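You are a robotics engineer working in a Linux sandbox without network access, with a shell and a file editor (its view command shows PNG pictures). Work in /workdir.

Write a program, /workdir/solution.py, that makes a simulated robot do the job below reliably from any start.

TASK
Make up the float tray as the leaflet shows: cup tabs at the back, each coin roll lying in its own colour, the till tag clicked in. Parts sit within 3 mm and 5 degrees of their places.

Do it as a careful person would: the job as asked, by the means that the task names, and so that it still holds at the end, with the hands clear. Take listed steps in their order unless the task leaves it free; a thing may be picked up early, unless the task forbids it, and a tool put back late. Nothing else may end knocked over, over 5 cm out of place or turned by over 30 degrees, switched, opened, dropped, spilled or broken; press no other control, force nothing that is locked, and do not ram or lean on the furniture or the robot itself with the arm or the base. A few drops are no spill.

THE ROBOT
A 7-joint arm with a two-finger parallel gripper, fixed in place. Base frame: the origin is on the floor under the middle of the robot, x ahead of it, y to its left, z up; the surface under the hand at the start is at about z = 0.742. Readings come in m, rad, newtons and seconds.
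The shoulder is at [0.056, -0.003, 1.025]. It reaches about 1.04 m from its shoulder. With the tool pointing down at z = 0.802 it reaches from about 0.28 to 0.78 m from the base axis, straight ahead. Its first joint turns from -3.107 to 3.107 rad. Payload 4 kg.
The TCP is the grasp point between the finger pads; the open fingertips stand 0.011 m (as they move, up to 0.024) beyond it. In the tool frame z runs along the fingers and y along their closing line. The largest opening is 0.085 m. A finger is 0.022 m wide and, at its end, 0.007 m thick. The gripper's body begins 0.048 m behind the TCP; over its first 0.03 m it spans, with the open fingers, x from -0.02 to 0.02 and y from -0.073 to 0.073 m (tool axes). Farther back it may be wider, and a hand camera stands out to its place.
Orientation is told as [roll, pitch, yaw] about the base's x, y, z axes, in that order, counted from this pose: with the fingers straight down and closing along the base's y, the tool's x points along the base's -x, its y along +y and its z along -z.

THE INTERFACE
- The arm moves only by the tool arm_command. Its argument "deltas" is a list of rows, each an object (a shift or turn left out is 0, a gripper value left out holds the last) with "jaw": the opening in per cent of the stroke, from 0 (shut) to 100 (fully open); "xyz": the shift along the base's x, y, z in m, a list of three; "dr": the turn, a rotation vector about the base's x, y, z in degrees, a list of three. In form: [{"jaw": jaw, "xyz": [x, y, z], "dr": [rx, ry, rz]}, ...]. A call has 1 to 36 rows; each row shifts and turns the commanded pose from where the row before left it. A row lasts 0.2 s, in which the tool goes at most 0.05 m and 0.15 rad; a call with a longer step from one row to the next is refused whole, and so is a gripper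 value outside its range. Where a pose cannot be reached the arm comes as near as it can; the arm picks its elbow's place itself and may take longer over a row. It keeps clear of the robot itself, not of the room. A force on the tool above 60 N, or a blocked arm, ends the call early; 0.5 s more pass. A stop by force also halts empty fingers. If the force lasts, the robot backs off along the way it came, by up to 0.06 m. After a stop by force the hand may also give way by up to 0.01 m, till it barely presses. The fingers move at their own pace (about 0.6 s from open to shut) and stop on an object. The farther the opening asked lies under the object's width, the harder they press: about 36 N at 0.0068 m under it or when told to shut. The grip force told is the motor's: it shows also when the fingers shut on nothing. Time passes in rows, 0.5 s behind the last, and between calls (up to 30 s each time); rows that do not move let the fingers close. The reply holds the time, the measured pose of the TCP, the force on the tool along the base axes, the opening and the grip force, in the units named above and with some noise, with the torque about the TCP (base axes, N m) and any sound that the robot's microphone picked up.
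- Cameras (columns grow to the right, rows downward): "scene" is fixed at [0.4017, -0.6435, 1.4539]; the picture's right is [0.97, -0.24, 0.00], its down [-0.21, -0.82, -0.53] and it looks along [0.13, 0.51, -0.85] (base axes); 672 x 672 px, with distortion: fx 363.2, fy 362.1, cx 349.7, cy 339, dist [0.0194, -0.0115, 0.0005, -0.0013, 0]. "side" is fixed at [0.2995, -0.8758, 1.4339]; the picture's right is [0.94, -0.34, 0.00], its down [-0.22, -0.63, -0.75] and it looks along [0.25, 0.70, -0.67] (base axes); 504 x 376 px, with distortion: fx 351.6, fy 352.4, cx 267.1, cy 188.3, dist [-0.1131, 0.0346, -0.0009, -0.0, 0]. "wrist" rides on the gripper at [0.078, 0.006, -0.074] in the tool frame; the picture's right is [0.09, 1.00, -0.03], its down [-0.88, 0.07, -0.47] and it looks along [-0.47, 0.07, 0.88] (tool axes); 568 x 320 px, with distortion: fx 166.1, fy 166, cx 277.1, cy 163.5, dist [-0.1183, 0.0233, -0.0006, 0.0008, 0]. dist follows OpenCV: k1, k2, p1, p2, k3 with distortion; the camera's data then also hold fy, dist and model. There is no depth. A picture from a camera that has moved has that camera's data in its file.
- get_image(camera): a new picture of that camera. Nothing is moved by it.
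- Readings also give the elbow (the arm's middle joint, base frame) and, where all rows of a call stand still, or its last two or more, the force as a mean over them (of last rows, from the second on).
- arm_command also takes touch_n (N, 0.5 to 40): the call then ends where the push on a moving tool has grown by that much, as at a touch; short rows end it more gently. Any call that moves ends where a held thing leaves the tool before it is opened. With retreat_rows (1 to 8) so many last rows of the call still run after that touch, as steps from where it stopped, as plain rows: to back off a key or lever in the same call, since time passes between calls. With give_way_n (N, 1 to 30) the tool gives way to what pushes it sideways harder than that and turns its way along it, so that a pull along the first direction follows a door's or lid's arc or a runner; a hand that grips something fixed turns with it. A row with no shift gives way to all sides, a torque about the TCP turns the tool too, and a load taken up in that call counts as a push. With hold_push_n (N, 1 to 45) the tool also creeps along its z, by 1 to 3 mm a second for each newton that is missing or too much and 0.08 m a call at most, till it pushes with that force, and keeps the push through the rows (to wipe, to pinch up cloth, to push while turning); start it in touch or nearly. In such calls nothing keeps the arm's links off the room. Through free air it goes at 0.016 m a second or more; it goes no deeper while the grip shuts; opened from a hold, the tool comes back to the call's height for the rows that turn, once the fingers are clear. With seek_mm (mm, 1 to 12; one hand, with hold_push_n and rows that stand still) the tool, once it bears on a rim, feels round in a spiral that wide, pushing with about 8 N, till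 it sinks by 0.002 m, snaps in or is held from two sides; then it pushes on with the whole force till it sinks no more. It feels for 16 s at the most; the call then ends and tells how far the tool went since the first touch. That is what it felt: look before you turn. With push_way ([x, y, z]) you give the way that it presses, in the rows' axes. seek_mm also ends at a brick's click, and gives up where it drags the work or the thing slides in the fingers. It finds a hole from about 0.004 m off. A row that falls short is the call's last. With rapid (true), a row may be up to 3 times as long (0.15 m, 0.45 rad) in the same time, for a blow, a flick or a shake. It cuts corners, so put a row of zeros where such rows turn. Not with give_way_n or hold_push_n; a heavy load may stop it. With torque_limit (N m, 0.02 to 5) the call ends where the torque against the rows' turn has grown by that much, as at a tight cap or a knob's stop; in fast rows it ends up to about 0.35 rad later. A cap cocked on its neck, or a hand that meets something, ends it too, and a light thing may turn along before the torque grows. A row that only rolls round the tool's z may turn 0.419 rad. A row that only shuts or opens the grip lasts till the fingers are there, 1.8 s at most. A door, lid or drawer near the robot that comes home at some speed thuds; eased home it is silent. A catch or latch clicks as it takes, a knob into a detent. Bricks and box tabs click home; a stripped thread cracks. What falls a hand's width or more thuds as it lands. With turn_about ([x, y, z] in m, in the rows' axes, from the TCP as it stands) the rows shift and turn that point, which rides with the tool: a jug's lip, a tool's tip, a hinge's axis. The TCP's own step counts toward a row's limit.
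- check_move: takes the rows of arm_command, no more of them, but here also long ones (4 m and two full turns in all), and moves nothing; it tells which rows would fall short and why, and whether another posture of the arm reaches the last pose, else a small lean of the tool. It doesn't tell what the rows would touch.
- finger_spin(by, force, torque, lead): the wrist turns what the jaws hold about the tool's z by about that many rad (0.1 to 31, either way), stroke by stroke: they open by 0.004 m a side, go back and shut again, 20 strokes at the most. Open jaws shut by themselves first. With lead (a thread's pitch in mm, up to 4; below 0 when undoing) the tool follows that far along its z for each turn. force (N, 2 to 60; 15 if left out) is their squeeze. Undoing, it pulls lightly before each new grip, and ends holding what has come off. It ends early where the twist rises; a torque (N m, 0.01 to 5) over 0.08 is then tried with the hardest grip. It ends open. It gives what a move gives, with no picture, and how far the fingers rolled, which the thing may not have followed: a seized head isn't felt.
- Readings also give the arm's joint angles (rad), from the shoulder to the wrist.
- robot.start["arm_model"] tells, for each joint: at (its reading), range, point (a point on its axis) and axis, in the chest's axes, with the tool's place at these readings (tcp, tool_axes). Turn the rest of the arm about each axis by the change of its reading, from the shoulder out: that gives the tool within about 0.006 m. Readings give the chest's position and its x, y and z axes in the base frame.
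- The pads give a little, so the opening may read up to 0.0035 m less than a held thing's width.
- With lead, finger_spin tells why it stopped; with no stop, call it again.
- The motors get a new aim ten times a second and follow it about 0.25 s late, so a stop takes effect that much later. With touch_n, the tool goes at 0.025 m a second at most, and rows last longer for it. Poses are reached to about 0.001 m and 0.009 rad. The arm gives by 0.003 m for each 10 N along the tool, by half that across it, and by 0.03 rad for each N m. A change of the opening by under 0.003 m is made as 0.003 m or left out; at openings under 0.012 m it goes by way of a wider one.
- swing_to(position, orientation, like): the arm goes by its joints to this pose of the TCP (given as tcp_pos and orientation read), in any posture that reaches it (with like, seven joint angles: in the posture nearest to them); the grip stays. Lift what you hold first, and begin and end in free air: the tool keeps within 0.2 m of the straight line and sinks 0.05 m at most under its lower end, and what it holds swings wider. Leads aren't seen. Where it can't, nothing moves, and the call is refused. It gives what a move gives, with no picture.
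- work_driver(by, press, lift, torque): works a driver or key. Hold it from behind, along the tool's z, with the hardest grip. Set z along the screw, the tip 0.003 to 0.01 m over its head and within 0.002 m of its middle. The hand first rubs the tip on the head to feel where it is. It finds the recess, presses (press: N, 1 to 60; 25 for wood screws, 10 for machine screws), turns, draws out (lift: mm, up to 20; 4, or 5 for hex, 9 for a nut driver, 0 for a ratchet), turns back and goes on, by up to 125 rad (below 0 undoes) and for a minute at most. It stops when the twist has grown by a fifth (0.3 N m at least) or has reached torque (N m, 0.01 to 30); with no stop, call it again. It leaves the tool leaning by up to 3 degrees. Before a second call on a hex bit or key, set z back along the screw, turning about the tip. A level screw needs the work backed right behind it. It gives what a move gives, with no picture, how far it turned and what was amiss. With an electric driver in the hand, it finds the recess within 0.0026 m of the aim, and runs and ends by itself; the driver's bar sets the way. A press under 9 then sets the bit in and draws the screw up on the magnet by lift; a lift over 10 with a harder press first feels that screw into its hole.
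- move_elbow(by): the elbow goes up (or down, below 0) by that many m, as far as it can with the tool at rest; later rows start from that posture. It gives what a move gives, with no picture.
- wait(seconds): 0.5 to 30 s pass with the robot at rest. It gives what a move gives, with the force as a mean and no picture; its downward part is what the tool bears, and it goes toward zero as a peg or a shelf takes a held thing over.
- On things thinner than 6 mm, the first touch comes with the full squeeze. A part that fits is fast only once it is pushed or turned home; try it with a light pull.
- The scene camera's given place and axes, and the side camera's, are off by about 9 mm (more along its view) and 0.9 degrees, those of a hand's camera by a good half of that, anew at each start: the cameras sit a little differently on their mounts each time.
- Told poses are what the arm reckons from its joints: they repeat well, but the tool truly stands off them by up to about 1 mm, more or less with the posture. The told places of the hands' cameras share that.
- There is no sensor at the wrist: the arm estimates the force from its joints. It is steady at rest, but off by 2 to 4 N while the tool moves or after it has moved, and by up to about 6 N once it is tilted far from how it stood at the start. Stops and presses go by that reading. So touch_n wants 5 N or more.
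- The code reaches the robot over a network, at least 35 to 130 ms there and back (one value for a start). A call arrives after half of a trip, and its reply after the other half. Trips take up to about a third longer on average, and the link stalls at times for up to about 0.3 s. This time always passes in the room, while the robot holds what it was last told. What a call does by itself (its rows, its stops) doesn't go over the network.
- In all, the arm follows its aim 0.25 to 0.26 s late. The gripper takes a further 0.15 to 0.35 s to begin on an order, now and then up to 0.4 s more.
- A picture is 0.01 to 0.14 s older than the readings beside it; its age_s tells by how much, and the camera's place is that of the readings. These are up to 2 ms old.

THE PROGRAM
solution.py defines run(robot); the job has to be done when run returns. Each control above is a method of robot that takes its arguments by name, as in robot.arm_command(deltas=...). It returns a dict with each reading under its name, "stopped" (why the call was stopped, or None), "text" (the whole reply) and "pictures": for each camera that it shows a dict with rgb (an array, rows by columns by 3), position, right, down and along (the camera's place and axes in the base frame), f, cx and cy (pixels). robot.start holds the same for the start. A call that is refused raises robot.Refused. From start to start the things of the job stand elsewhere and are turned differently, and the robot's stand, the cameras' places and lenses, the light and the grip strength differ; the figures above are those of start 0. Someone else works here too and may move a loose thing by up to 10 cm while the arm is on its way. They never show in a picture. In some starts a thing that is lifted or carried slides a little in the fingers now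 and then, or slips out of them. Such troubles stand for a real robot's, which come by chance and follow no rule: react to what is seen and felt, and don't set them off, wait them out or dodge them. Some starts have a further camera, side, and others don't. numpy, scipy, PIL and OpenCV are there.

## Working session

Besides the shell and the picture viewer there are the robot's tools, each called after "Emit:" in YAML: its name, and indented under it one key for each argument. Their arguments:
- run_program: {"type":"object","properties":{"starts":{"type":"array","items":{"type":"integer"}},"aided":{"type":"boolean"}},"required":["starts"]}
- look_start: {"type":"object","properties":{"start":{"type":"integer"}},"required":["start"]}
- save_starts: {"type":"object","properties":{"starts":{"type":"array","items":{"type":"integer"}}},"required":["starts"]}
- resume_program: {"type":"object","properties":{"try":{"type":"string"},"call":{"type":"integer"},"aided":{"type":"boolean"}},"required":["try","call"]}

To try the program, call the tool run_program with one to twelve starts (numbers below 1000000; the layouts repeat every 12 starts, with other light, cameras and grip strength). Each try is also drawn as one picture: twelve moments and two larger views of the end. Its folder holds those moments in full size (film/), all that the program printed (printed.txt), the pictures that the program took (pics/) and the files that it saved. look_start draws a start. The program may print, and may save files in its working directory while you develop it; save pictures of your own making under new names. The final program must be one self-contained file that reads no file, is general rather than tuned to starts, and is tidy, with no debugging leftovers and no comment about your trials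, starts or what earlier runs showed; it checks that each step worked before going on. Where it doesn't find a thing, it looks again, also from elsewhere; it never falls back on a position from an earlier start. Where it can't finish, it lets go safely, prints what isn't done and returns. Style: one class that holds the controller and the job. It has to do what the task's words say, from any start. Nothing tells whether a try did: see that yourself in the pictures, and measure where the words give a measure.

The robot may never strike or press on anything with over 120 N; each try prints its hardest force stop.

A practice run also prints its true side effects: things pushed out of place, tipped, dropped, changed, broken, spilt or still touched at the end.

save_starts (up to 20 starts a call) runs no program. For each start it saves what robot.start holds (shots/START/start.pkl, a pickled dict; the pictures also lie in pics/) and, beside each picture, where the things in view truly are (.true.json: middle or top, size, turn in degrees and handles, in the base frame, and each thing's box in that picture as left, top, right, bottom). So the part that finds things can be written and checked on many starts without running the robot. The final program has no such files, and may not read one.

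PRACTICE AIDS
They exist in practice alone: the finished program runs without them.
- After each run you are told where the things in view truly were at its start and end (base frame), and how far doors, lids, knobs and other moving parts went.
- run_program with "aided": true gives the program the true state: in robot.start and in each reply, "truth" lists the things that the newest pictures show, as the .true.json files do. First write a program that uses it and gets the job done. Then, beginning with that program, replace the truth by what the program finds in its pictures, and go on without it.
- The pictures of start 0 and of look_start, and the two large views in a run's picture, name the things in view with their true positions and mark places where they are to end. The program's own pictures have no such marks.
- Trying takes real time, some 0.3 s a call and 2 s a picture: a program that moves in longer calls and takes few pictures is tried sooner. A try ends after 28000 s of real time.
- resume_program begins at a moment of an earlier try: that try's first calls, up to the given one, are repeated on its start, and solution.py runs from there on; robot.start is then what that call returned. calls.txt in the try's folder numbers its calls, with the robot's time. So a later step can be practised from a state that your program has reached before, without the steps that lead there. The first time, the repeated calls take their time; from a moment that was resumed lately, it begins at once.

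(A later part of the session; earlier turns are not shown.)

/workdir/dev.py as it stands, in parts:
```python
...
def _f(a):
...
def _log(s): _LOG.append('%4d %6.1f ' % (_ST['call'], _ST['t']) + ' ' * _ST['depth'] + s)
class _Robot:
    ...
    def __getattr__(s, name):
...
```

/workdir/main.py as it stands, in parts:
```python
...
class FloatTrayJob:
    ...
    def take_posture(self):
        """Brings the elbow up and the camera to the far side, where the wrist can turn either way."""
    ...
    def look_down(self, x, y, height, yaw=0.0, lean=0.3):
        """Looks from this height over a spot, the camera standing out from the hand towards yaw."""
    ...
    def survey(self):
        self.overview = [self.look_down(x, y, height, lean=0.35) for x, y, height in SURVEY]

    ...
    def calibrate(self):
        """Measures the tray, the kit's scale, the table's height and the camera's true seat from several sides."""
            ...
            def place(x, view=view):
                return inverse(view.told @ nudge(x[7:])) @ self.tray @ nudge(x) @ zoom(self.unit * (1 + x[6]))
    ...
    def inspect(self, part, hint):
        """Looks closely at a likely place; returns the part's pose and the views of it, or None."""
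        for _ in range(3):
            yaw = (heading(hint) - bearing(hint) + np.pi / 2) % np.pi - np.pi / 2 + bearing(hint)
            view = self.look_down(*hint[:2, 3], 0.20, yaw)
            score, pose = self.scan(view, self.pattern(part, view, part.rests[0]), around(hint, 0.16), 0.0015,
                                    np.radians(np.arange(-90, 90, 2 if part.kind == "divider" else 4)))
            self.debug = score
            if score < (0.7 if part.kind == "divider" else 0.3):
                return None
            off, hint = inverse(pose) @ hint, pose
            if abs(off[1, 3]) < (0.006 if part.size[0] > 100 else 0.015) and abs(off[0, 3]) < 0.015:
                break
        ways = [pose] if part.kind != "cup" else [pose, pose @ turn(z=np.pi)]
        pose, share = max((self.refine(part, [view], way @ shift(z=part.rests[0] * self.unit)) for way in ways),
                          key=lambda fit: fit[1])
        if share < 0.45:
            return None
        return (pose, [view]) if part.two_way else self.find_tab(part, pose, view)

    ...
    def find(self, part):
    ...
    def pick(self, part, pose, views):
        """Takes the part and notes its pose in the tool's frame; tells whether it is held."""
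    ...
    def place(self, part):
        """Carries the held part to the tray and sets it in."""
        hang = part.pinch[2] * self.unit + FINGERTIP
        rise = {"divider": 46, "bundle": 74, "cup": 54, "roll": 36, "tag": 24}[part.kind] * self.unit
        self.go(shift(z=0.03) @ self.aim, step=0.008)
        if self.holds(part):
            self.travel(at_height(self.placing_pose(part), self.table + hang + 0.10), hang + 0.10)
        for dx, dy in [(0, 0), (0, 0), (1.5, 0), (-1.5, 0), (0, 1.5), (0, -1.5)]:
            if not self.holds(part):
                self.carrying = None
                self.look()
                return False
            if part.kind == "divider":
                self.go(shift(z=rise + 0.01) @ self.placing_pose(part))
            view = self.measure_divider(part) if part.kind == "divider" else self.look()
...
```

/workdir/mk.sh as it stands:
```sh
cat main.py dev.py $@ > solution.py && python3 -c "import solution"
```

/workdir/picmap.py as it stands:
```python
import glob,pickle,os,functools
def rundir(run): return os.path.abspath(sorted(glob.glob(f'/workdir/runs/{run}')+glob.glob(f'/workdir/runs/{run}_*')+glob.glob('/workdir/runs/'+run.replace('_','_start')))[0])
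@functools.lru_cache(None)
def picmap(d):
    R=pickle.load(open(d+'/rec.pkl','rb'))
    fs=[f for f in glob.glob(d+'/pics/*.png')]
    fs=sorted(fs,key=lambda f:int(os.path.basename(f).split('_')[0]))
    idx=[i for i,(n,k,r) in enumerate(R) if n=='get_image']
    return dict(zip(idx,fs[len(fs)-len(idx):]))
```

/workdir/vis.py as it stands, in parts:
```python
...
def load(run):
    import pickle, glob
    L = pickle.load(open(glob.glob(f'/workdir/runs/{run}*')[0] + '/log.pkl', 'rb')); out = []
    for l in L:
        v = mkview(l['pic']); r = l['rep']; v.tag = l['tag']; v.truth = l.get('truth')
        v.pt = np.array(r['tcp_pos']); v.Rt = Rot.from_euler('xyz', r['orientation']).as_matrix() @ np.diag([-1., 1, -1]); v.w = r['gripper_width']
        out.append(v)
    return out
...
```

View /workdir/v/m.png

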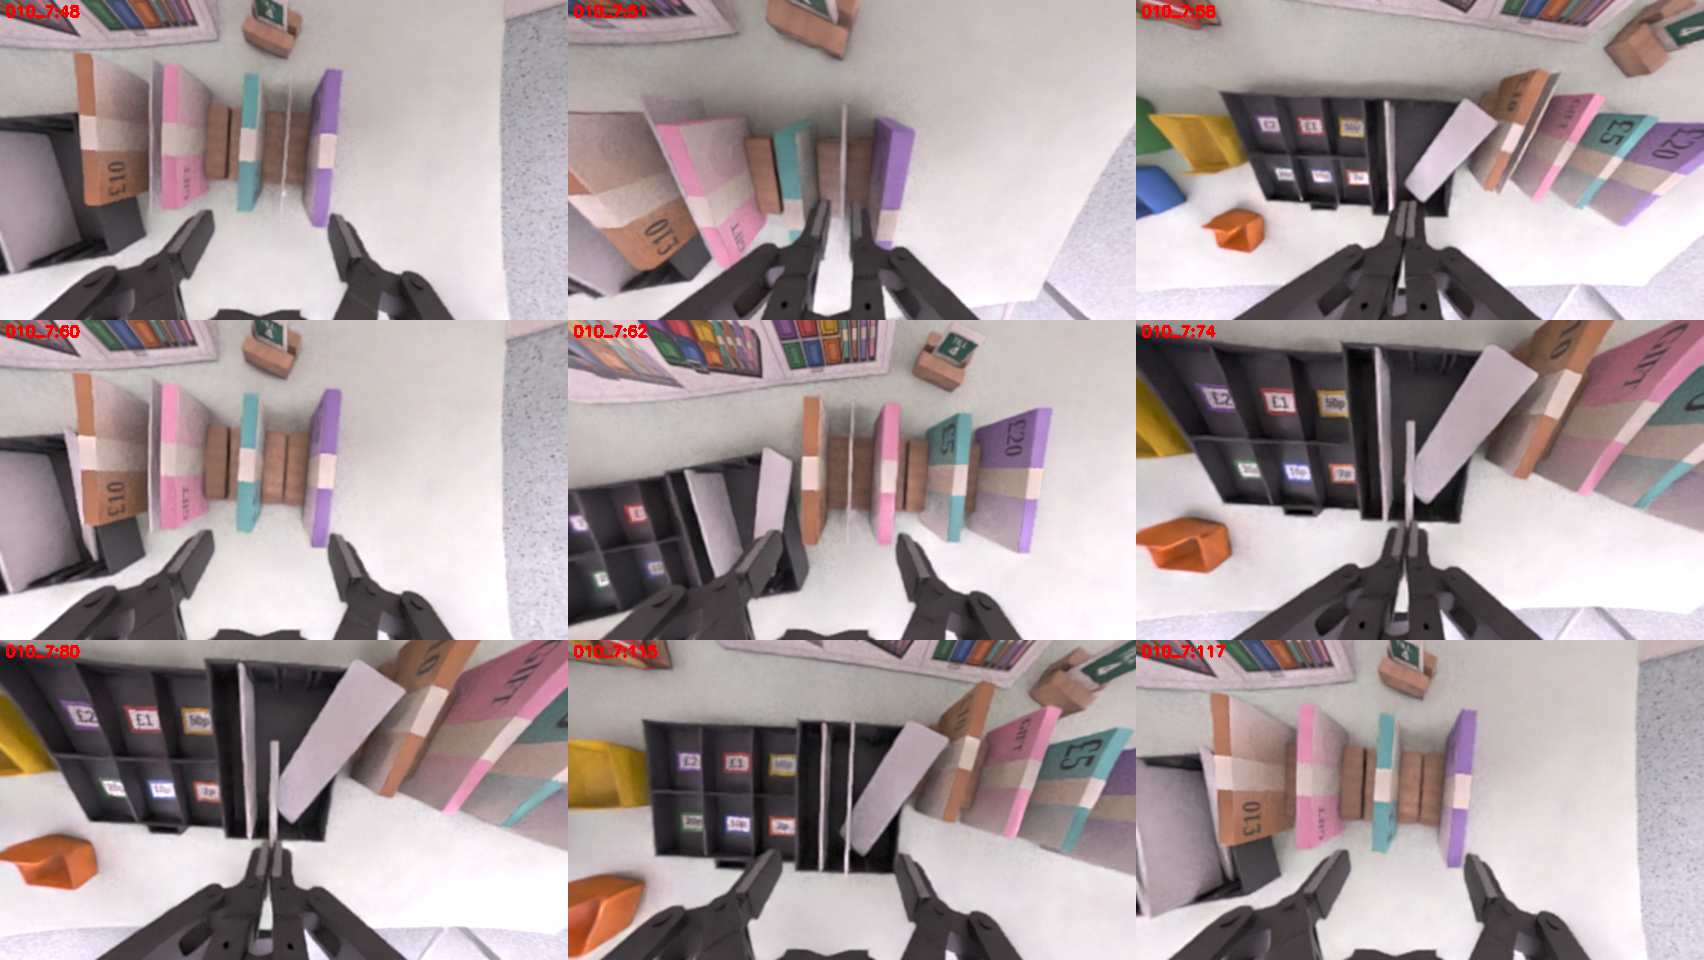

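```bash
cd /workdir && awk '$1>=76 && $1<=92' runs/010_start9/log.txt | grep -v "best_guess" | cut -c1-200 | head -30; echo ...;  awk '$1>=342 && $1<=347' runs/010_start9/log.txt | grep -v "best_guess\|align" | cut -c1-260; echo ...; awk '$1>=626 && $1<=641' runs/010_start9/log.txt | grep -v "best_guess\|align" | cut -c1-240;  RAW=1 python3 mo.py 3 1 010_9:60,78,87,93,129,346,349,631,641
```

```text
  77  132.9      align [v77] x=[ 0.  -0.   0.   0.   0.   0.8] share=0.76 n=91
  77  132.9   refine(divider 3 [v77] <510.8 -217.2 744.4|0.0 0.0 -14.0> [3 2]) -> [<510.8 -217.2 744.4|0.0 0.0 -14.0> 0.7583] 
  77  132.9      align [v74 v77] x=[ 0.   0.   0.  -0.   0.  -0.2] share=0.83 n=191
  77  132.9   refine(divider 3 [v74 v77] <510.8 -217.2 744.4|0.0 0.0 -14.0> [3 2]) -> [<510.8 -217.2 744.4|-0.0 0.0 -14.1> 0.8268] 
  80  137.9   * arm_c [7] p=[0.5105, -0.2174, 0.8053] F=[-0.9, -0.8, 0.0] w=0.0157 g=0.0 
  81  139.2   * arm_c [] p=[0.5106, -0.2172, 0.8057] F=[-0.5, -0.6, 0.7] w=0.0032 g=22.2 !! mean force: [-0.63, -0.86, 0.47]
  81  139.2  pick(divider 3 <510.8 -217.2 744.4|0.0 0.0 -14.0> [v74]) -> True 
  87  147.5   measure_divider(divider 3) -> v87 DBG <17.8 0.0 61.3|0.0 0.2 -180.0>
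  87  147.5      align [v87] x=[ 0.  -0.1 -0.   0.   0.  -0.3] share=0.66 n=57
  87  147.5   check_hold(divider 3 v87) -> None 
  87  147.5      align [v87] x=[ 0.1 -1.2 -0.   0.  -0.  -1.4] share=0.81 n=99
  87  147.5   tray_shift(v87) -> [ 0.0001 -0.0012 -0.      0.     -0.     -0.0014] 
  89  150.9    * arm_c [7] p=[0.5221, -0.25, 0.8455] F=[-1.4, 0.2, -0.3] w=0.0032 g=22.6 !! stopped in row 5: the force on the tool changed by as much as was asked; the commanded pose now lies on the 
  89  150.9   lower_in(divider 3 0.04804 <0.0 0.0 0.0|0.0 0.0 0.0>) -> 0.04316 
...
 342  580.4   * arm_c [] p=[0.5421, 0.343, 0.7964] F=[-1.0, -0.9, 2.2] w=0.0041 g=24.0 !! mean force: [-1.0, -0.92, 2.09]
 342  580.4  pick(blue cup <507.6 326.5 735.7|0.0 -0.0 25.6> [v334 v336]) -> True 
 345  585.4   * arm_c [] p=[0.5576, 0.1667, 0.8975] F=[0.0, -1.0, 2.2] w=0.0 g=19.6 !! heard: thud / stopped in row 6: the held thing left the tool; the commanded pose is now the measured one
 346  585.4  place(blue cup) -> False 
...
 626 1044.6   * arm_c [7] p=[0.6011, -0.443, 0.8037] F=[-0.3, -0.8, 1.8] w=0.0513 g=0.2 !! stops so far: 1, the hardest at 73 N
 627 1045.8   * arm_c [] p=[0.601, -0.443, 0.8037] F=[-0.2, -0.9, 2.0] w=0.0377 g=26.8 !! mean force: [-0.22, -0.84, 1.95] / stops so far: 1, the hardest at 73 N
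 627 1045.8  pick(till tag <601.3 -443.1 744.5|0.0 -0.0 -15.7> [v620]) -> True 
 628 1047.1   * arm_c [] p=[0.6007, -0.4431, 0.8341] F=[-1.1, -2.0, 1.9] w=0.0377 g=26.8 !! stops so far: 1, the hardest at 73 N
 629 1048.9   * arm_c [] p=[0.6006, -0.4433, 0.8953] F=[-0.7, -1.4, 0.9] w=0.0377 g=26.9 !! stops so far: 1, the hardest at 73 N
 630 1052.3   * arm_c [] p=[0.4909, -0.0493, 0.8947] F=[-0.7, -2.0, 1.6] w=0.0377 g=27.1 !! stops so far: 1, the hardest at 73 N
 631 1052.3   check_hold(till tag v631) -> None 
 631 1052.3   tray_shift(v631) -> [-0.0002  0.0001  0.      0.      0.      0.0004] 
 632 1054.4    * arm_c [] p=[0.4909, -0.0498, 0.8263] F=[-1.4, -0.7, 0.4] w=0.0377 g=26.9 !! stops so far: 1, the hardest at 73 N
 633 1056.3    * arm_c [7] p=[0.4905, -0.0495, 0.8082] F=[-0.3, -1.2, 2.3] w=0.0377 g=26.7 !! stops so far: 1, the hardest at 73 N
 634 1058.2    * arm_c [7] p=[0.4911, -0.0491, 0.8006] F=[1.6, 0.5, 0.8] w=0.0377 g=27.1 !! heard: snap / stops so far: 1, the hardest at 73 N / stopped in row 5: the force on the tool changed by as much as was asked; the commanded pose now
 634 1058.2   lower_in(till tag 0.02507 <0.0 0.0 0.0|0.0 0.0 0.0>) -> 4.524e-05 
 635 1060.4    * arm_c [12 [0 0 -1]] p=[0.4911, -0.0491, 0.8006] F=[-1.2, 0.8, 11.6] w=0.038 g=26.6 !! mean force: [-1.12, 0.84, 11.27] / stops so far: 1, the hardest at 73 N
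 636 1062.5    * arm_c [2 [0 0 -1]] p=[0.4911, -0.0492, 0.8006] F=[1.7, 1.0, 1.1] w=0.0377 g=26.9 !! mean force: [1.24, 0.88, 2.51] / stops so far: 1, the hardest at 73 N
 636 1062.5   press_home() -> None 
 637 1064.0   * arm_c [] p=[0.4905, -0.05, 0.8017] F=[-0.5, -1.3, 2.5] w=0.0409 g=0.1 !! mean force: [-0.03, -0.76, 2.06] / stops so far: 1, the hardest at 73 N
 638 1065.8   * arm_c [] p=[0.4902, -0.0501, 0.8313] F=[0.2, -2.1, 1.5] w=0.0409 g=0.1 !! stops so far: 1, the hardest at 73 N
 638 1065.8  place(till tag) -> True 
 639 1067.4   * arm_c [] p=[0.4905, -0.0502, 0.8548] F=[-0.2, -1.7, 2.1] w=0.0409 g=0.1 !! stops so far: 1, the hardest at 73 N
 640 1069.3   * arm_c [] p=[0.4928, -0.0521, 0.855] F=[0.0, -1.3, 2.1] w=0.0847 g=0.0 !! stops so far: 1, the hardest at 73 N
 641 1069.3    tray_shift(v641) -> [ 0.0012 -0.0007 -0.     -0.     -0.     -0.0087] 
 641 1069.3   follow_tray(v641) -> True 
 641 1069.3   refine(till tag [v641] <493.1 -49.6 741.8|0.0 -0.0 -14.5> [8 5 3 2]) -> [<491.6 -50.9 741.8|0.0 -0.0 -14.9> 0.4444] 
 641 1069.3  see_seat(till tag) -> [<491.6 -50.9 741.8|0.0 -0.0 -14.9> [v641]] DBG [<-1.2 -1.6 0.0|0.0 -0.0 -0.4> 0.4444]
 641 1069.3 fit(till tag) -> True 
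 641 1069.3 cpu 34
```

View /workdir/v/m.png

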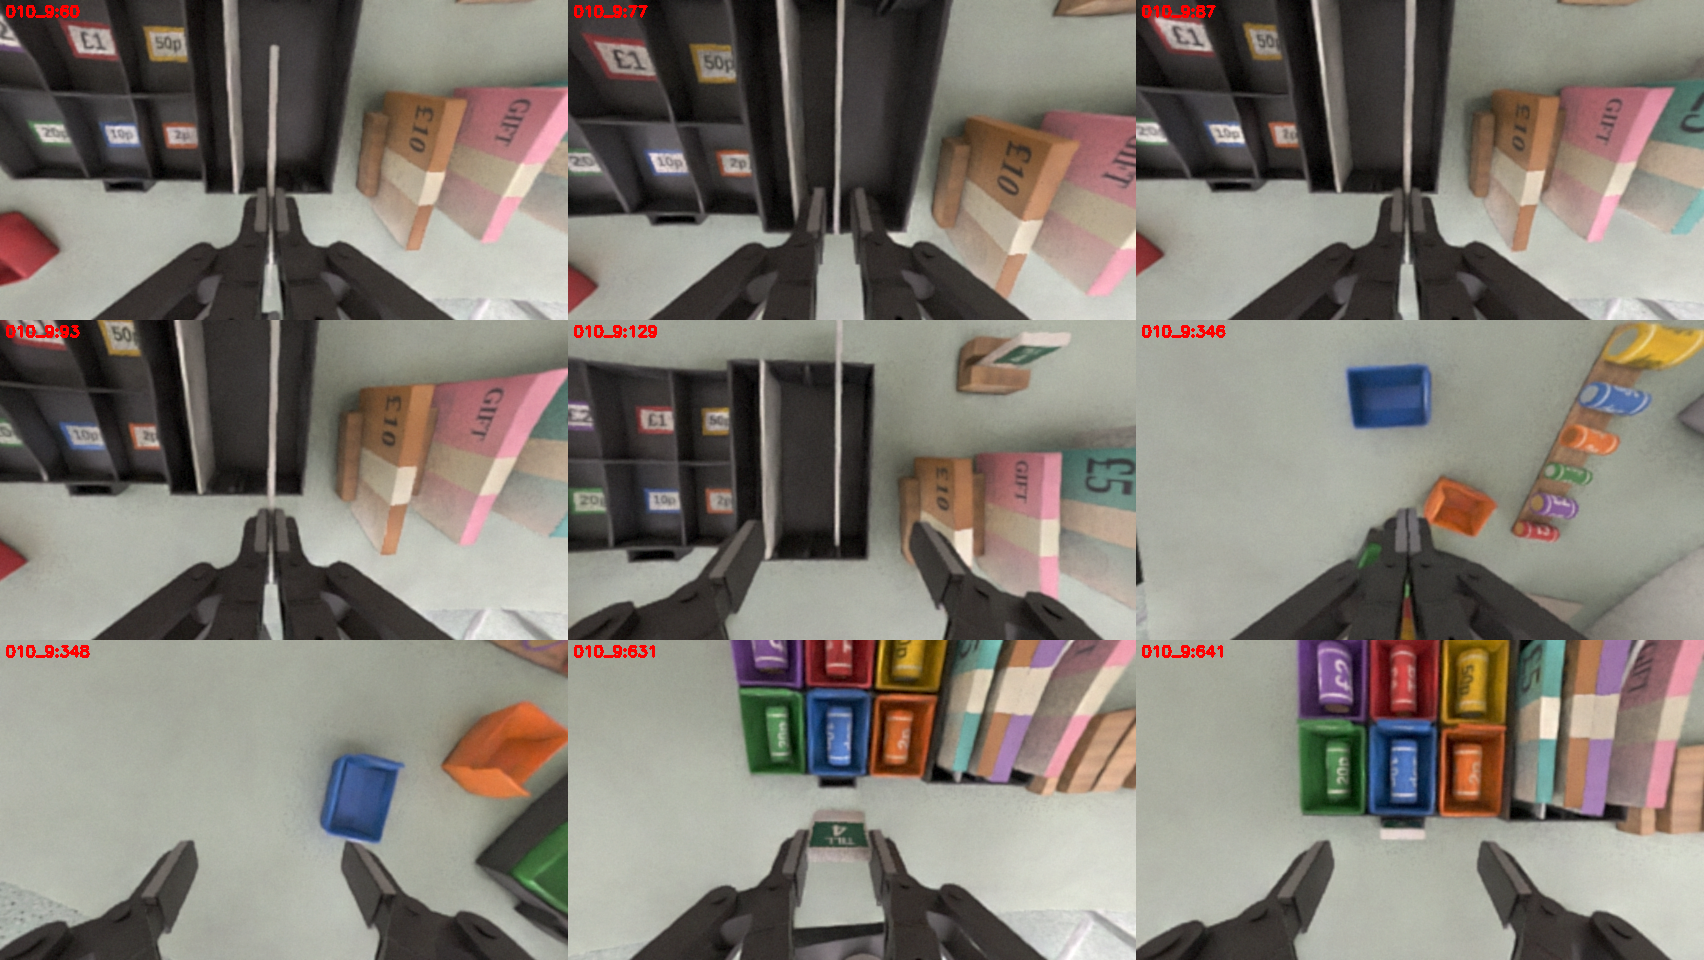

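```bash
cd /workdir
grep -n "stops so far" runs/010_start9/log.txt | head -1 | cut -c1-330; N=$(grep "stops so far" runs/010_start9/log.txt | head -1 | awk '{print $1}'); awk -v n=$N '$1>=n-6 && $1<=n+3' runs/010_start9/log.txt | grep -v "align" | cut -c1-250; echo; awk '$1>=420 && $1<=431' runs/010_start7/log.txt | grep -v "best_guess\|align" | cut -c1-220; echo;  awk '$1>=487 && $1<=508' runs/010_start6/log.txt | grep -v "best_guess" | cut -c1-200; python3 mo.py 3 1 010_7:426,431,434 010_6:493,497,504,508 010_9:$((N-1)),$((N+1))
```

```text
614: 512  854.7    * arm_c [] p=[0.8361, -0.3973, 0.864] F=[-8.4, -1.0, 3.2] w=0.0844 g=0.0 !! stops so far: 1, the hardest at 73 N / stopped in row 3: the force on the tool passed its limit at 73 N (the readings are from after the stop); the commanded pose is now the measured one
 506  846.2    * arm_c [] p=[0.7262, 0.1842, 0.8517] F=[-1.2, 0.6, 0.8] w=0.0847 g=0.2 !! mean force: [-1.15, 0.63, 0.71]
 507  846.2    refine(green roll [v507] <773.0 185.0 744.4|0.0 0.0 -2.0>) -> [<772.5 185.5 744.3|0.0 0.0 -2.1> 0.4324] DBG 0.7317
 507  846.2   inspect(green roll <774.0 186.0 736.1|0.0 0.0 0.0>) -> None 
 512  854.7    * arm_c [] p=[0.8361, -0.3973, 0.864] F=[-8.4, -1.0, 3.2] w=0.0844 g=0.0 !! stops so far: 1, the hardest at 73 N / stopped in row 3: the force on the tool passed its limit at 73 N (the readings are from after the stop); the commanded p
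 513  854.7    refine(green roll [v513] <963.0 -541.5 744.4|0.0 0.0 -46.0>) -> [<962.1 -541.7 744.4|0.0 -0.0 -50.1> 0.2778] DBG 0.5575
 513  854.7   inspect(green roll <759.0 -384.0 736.1|0.0 0.0 6.0>) -> None 
 514  858.5    * arm_c [] p=[0.5605, -0.0477, 0.9986] F=[-1.4, 0.5, 0.8] w=0.0853 g=0.0 !! stops so far: 1, the hardest at 73 N

 421  706.2   * arm_c [7] p=[0.6249, 0.3793, 0.7939] F=[0.8, -0.5, 0.2] w=0.0167 g=0.2 
 422  707.6   * arm_c [] p=[0.6251, 0.3793, 0.7941] F=[0.8, -0.4, 0.5] w=0.004 g=63.7 !! mean force: [0.65, -0.37, 0.28]
 422  707.6  pick(purple cup <660.7 370.4 734.2|-0.0 -0.0 164.5> [v413 v415]) -> True 
 426  716.8   check_hold(purple cup v426) -> None 
 426  716.8   tray_shift(v426) -> [ 0.0001 -0.0003  0.      0.      0.     -0.0005] 
 429  724.0    * arm_c [7] p=[0.6437, 0.0552, 0.8143] F=[1.4, 1.0, 1.1] w=0.0 g=58.0 !! stopped in row 16: the force on the tool changed by as much as was asked; the commanded pose now lies on the row's line, as far alon
 429  724.0   lower_in(purple cup 0.05467 <0.0 0.0 0.0|0.0 0.0 0.0>) -> 0.01428 
 430  724.9   * arm_c [] p=[0.6436, 0.0553, 0.8321] F=[-0.3, -0.6, -2.8] w=0.0 g=55.0 !! stopped in row 3: the held thing left the tool; the commanded pose is now the measured one
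 431  724.9  place(purple cup) -> False 

 487  801.9   inspect(till tag <699.0 237.0 748.7|0.0 0.0 -6.0>) -> None DBG 0.2343
 489  806.2   inspect(till tag <738.0 432.0 748.7|0.0 0.0 78.0>) -> None DBG 0.2403
 493  813.4       align [v493] x=[  0.   -0.5   0.    0.    0.  -19. ] share=0.95 n=38
 493  813.4    refine(till tag [v493] <800.5 -404.0 757.3|0.0 0.0 -22.0>) -> [<800.3 -404.5 757.4|0.0 0.0 -23.1> 0.95] DBG 0.953
 493  813.4   inspect(till tag <783.0 -396.0 748.7|0.0 0.0 -30.0>) -> [<800.3 -404.5 757.4|0.0 0.0 -23.1> [v493]] 
 493  813.4  find(till tag) -> [<800.3 -404.5 757.4|0.0 0.0 -23.1> [v493]] 
 496  816.8      align [v496] x=[  2.5  -1.4  -0.    0.    0.  -37.2] share=0.70 n=33
 496  816.8   refine(till tag [v496] <800.3 -404.5 757.4|0.0 0.0 -23.1> [3 2]) -> [<802.1 -406.8 757.4|0.0 0.0 -25.2> 0.7021] 
 496  816.8      align [v493 v496] x=[-0.   0.   0.  -0.   0.  -1.6] share=0.40 n=35
 496  816.8   refine(till tag [v493 v496] <800.3 -404.5 757.4|0.0 0.0 -23.1> [3 2]) -> [<800.3 -404.5 757.4|-0.0 0.0 -23.2> 0.4023] 
 499  822.3   * arm_c [7] p=[0.7911, -0.4009, 0.8175] F=[-2.9, 0.2, -3.1] w=0.0524 g=0.1 
 500  824.0   * arm_c [] p=[0.7911, -0.4009, 0.8178] F=[-2.9, 0.5, -3.1] w=0.0387 g=47.8 !! mean force: [-2.9, 0.31, -3.13]
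 500  824.0  pick(till tag <800.3 -404.5 757.4|0.0 0.0 -23.1> [v493]) -> True 
 504  831.1      align [v504] x=[ 0.9  0.   0.   0.   0.  -0.3] share=0.08 n=3
 504  831.1   check_hold(till tag v504) -> None 
 504  831.1      align [v504] x=[0.  0.3 0.  0.  0.  1.4] share=0.80 n=102
 504  831.1   tray_shift(v504) -> [0.     0.0003 0.     0.     0.     0.0014] 
 506  834.8    * arm_c [7] p=[0.4405, 0.033, 0.8311] F=[-1.6, -0.3, -2.1] w=0.0387 g=47.5 !! stopped in row 6: the force on the tool changed by as much as was asked; the commanded pose now lies on the
 506  834.8   lower_in(till tag 0.0258 <0.0 0.0 0.0|0.0 0.0 0.0>) -> 0.01604 
 508  836.0      align [v508] x=[ 0.8  0.1  0.   0.   0.  -0.3] share=0.11 n=4
 508  836.0   check_hold(till tag v508) -> None 
 508  836.0      align [v508] x=[ 0.1  0.1  0.   0.  -0.   0.8] share=0.85 n=102
 508  836.0   tray_shift(v508) -> [ 0.0001  0.0001  0.      0.     -0.      0.0008] 
```

View /workdir/v/m.png

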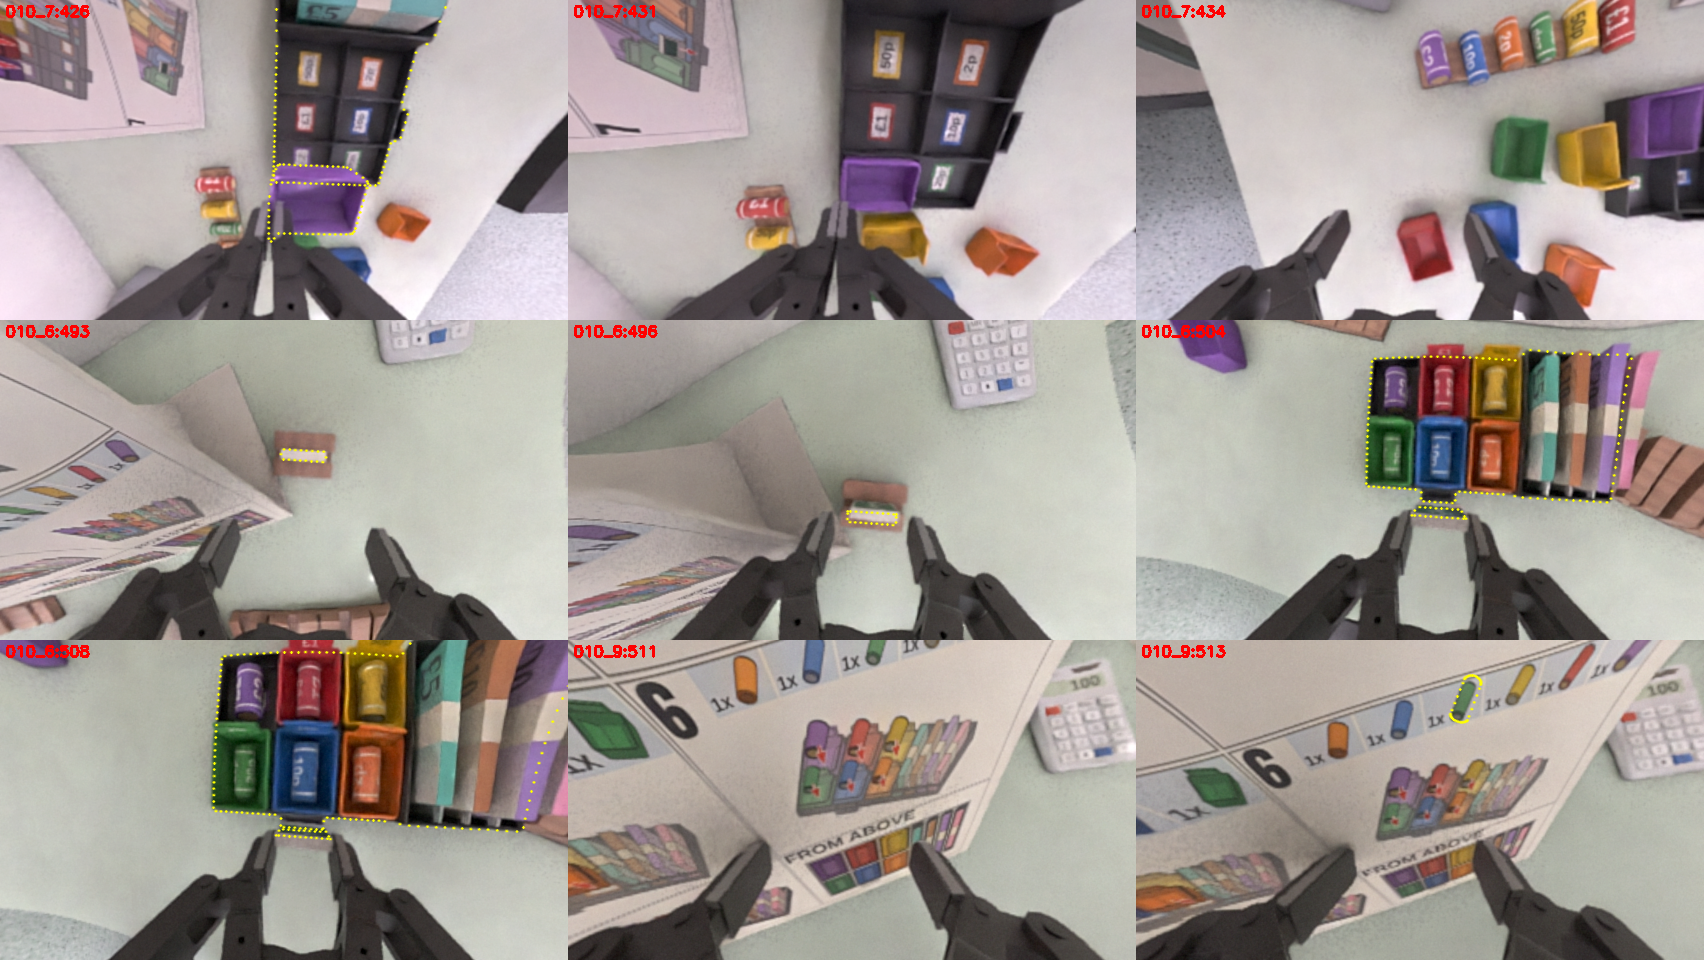

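```bash
cd /workdir
ls shots/1/pics; python3 - <<'E'
import cv2,numpy as np,glob
ims=[]
for s in range(12):
    f=glob.glob(f'shots/{s}/pics/*scene.png')[0]
    im=cv2.imread(f)[60:620,20:660]; im=cv2.resize(im,None,fx=.72,fy=.72,interpolation=cv2.INTER_AREA); cv2.putText(im,str(s),(5,20),0,.7,(0,0,255),2); ims.append(im)
cv2.imwrite('v/m.png',np.vstack([np.hstack(ims[i:i+4]) for i in range(0,12,4)]))
E
python3 - <<'E'
import json,glob
for s in range(12):
    T={}
    for f in glob.glob(f'/workdir/shots/{s}/pics/*.true.json'):
        d=json.load(open(f)); d=d if isinstance(d,list) else d.get('things',d)
        for t in d: T[t['name']]=t
    if s==0: print(list(T)); print(next(iter(T.values())))
    print(s,[(k,v.get('middle') or v.get('top'),v.get('size'),v.get('turn')) for k,v in T.items() if not any(w in k for w in('cup','roll','bundle','note'))])
E
```

```text
000_scene.json
000_scene.png
000_scene.true.json
000_side.json
000_side.png
000_side.true.json
000_wrist.json
000_wrist.png
000_wrist.true.json
['float tray', 'two pound coin cup', 'two pound coin roll', 'one pound coin cup', 'one pound coin roll', 'fifty pence coin cup', 'fifty pence coin roll', 'twenty pence coin cup', 'twenty pence coin roll', 'ten pence coin cup', 'ten pence coin roll', 'two pence coin cup', 'two pence coin roll', 'five pound note bundle', 'ten pound note bundle', 'twenty pound note bundle']
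{'name': 'float tray', 'centre': [0.55, -0.121, 0.765], 'size': [0.311, 0.187, 0.046], 'yaw': -111.0, 'tilt': 0, 'foot_top_z': [0.742, 0.788], 'box': [312, 253, 399, 368]}
0 [('float tray', None, [0.311, 0.187, 0.046], None)]
1 [('float tray', None, [0.298, 0.179, 0.044], None)]
2 [('float tray', None, [0.324, 0.194, 0.048], None)]
3 [('float tray', None, [0.325, 0.195, 0.048], None)]
4 [('float tray', None, [0.302, 0.181, 0.045], None)]
5 [('float tray', None, [0.327, 0.196, 0.049], None)]
6 [('float tray', None, [0.326, 0.196, 0.048], None)]
7 [('float tray', None, [0.307, 0.184, 0.046], None)]
8 [('float tray', None, [0.281, 0.169, 0.042], None)]
9 [('float tray', None, [0.319, 0.191, 0.047], None)]
10 [('float tray', None, [0.319, 0.192, 0.047], None)]
11 [('float tray', None, [0.319, 0.192, 0.047], None)]
```

View /workdir/v/m.png

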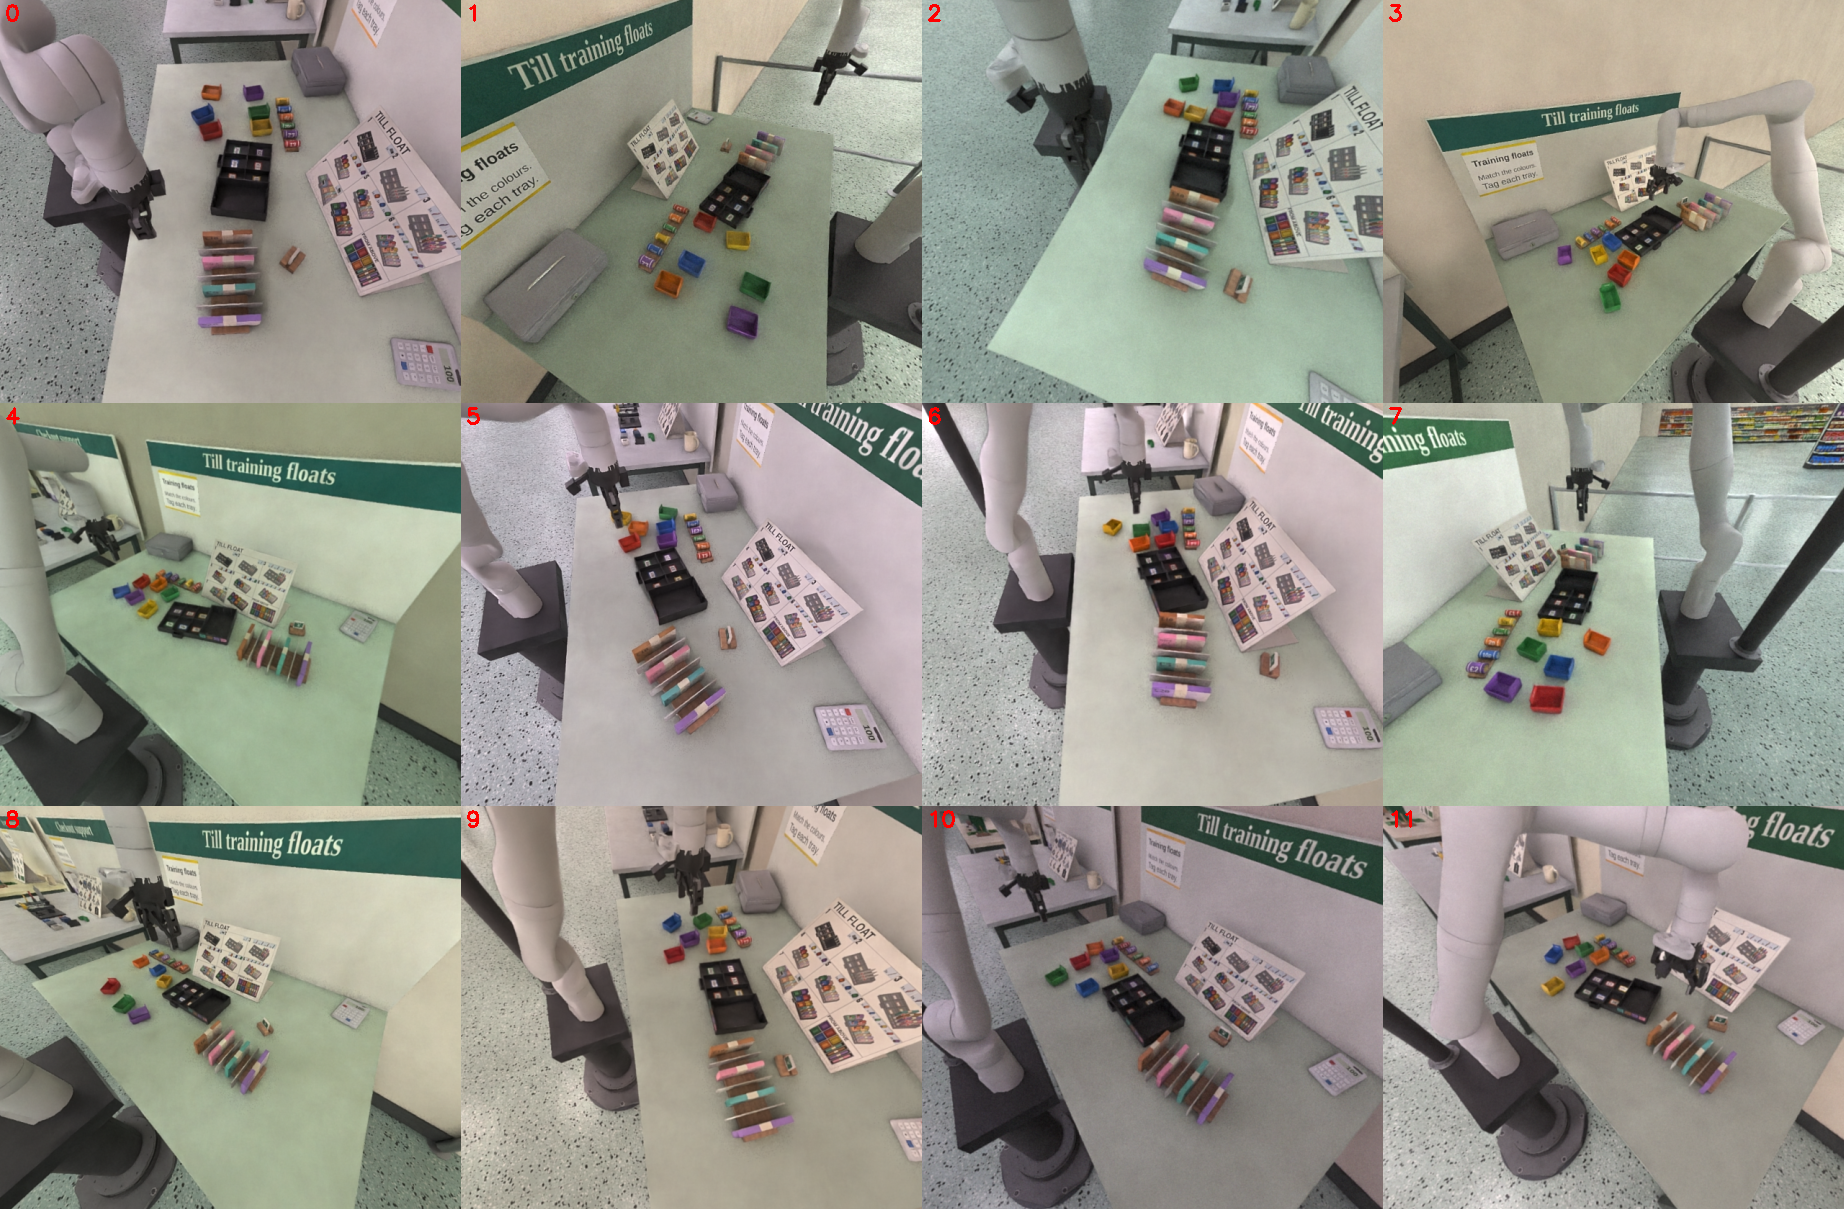

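```bash
cd /workdir && cp main.py main_v1.py && cat > ex2.py <<'E'


_RNG = np.random.default_rng()
def _inject(job):
    rb = job.robot; plain = rb.__getattr__('arm_command'); job.slip_in = None
    def arm_command(**kw):
        rows = kw['deltas']
        if job.slip_in is not None and job.carrying is not None and 'xyz' in rows[0]:
            if job.slip_in < len(rows):
                k = job.slip_in; job.slip_in = None
                rows = [dict(r) for r in rows[:k + 3]]; rows[k]['jaw'] = min(100, (job.reply['gripper_width'] + 0.011) / 0.00085)
                _log('INJECT SLIP'); plain(deltas=rows); plain(deltas=[{'xyz': [0, 0, 0.02]}] * 2)
                r = plain(deltas=[{'jaw': 0}]); r['stopped'] = 'left the tool'; return r
            job.slip_in -= len(rows)
        return plain(**kw)
    rb.__dict__['arm_command'] = arm_command
def _ring(job, x, y):
    return [job.look_down(x + dx, y + dy, h, 0, lean) for dx, dy, h, lean in [(0, 0, .30, .3), (.01, .15, .24, .3), (-.13, 0, .22, .65), (.01, -.15, .24, .3), (.11, 0, .25, 0)]]
def _experiment(job):
    _inject(job); job.take_posture(); job.calibrate(); job.survey()
    e = [job.look_down(0.33, -0.40, 0.28, -0.8), job.look_down(0.43, -0.36, 0.24, -0.8)]
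    _log('EDGE ' + _f(e))
    P = job.parts; drops = []
    for group, n in ((P[:7], 1), (P[7:13], 1), (P[13:19], 2), (P[19:], 1)):
        if group[0].kind in ('cup', 'roll'): job.survey()
        which = _RNG.choice(len(group), n, replace=False)
        for i, part in enumerate(group):
            found = job.find(part)
            if not found: continue
            part.home = found[0]
            if i not in which:
                part.done = bool(job.pick(part, *found) and job.place(part))
                if part.kind == 'divider': job.emptied.append(found[0])
                continue
            if job.pick(part, *found):
                job.slip_in = int(_RNG.integers(5, 27)); job.place(part); job.slip_in = None
                at = job.tool @ part.held
                vs = _ring(job, *at[:2, 3])
                _log('DROP %s at %s views %s' % (part.name, _f(at), _f(vs)))
                drops.append(dict(name=part.name, at=at, views=[v.n for v in vs], done=[p.name for p in P if p.done], overview=[v.n for v in job.overview]))
            if group[0].kind == 'divider': break
    _pk.dump(drops, open('drops.pkl', 'wb'))
E
sed -e 's/self.table + hang + 0.10), hang + 0.10)/self.table + hang + lift), hang + lift)/' -e 's/^        hang = part.pinch\[2\] \* self.unit + FINGERTIP/&\n        lift = 0.07 if part.kind in ("cup", "roll") else 0.097/' -e 's/around(hint, 0.16), 0.0015/around(hint, 0.16 if part.kind == "bundle" else 0.10 if part.kind == "cup" else 0.07), 0.0015/' -e 's/if share < 0.45:/if share < 0.35:/' -i main.py && sh mk.sh ex2.py
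```

```text
(no output)
```

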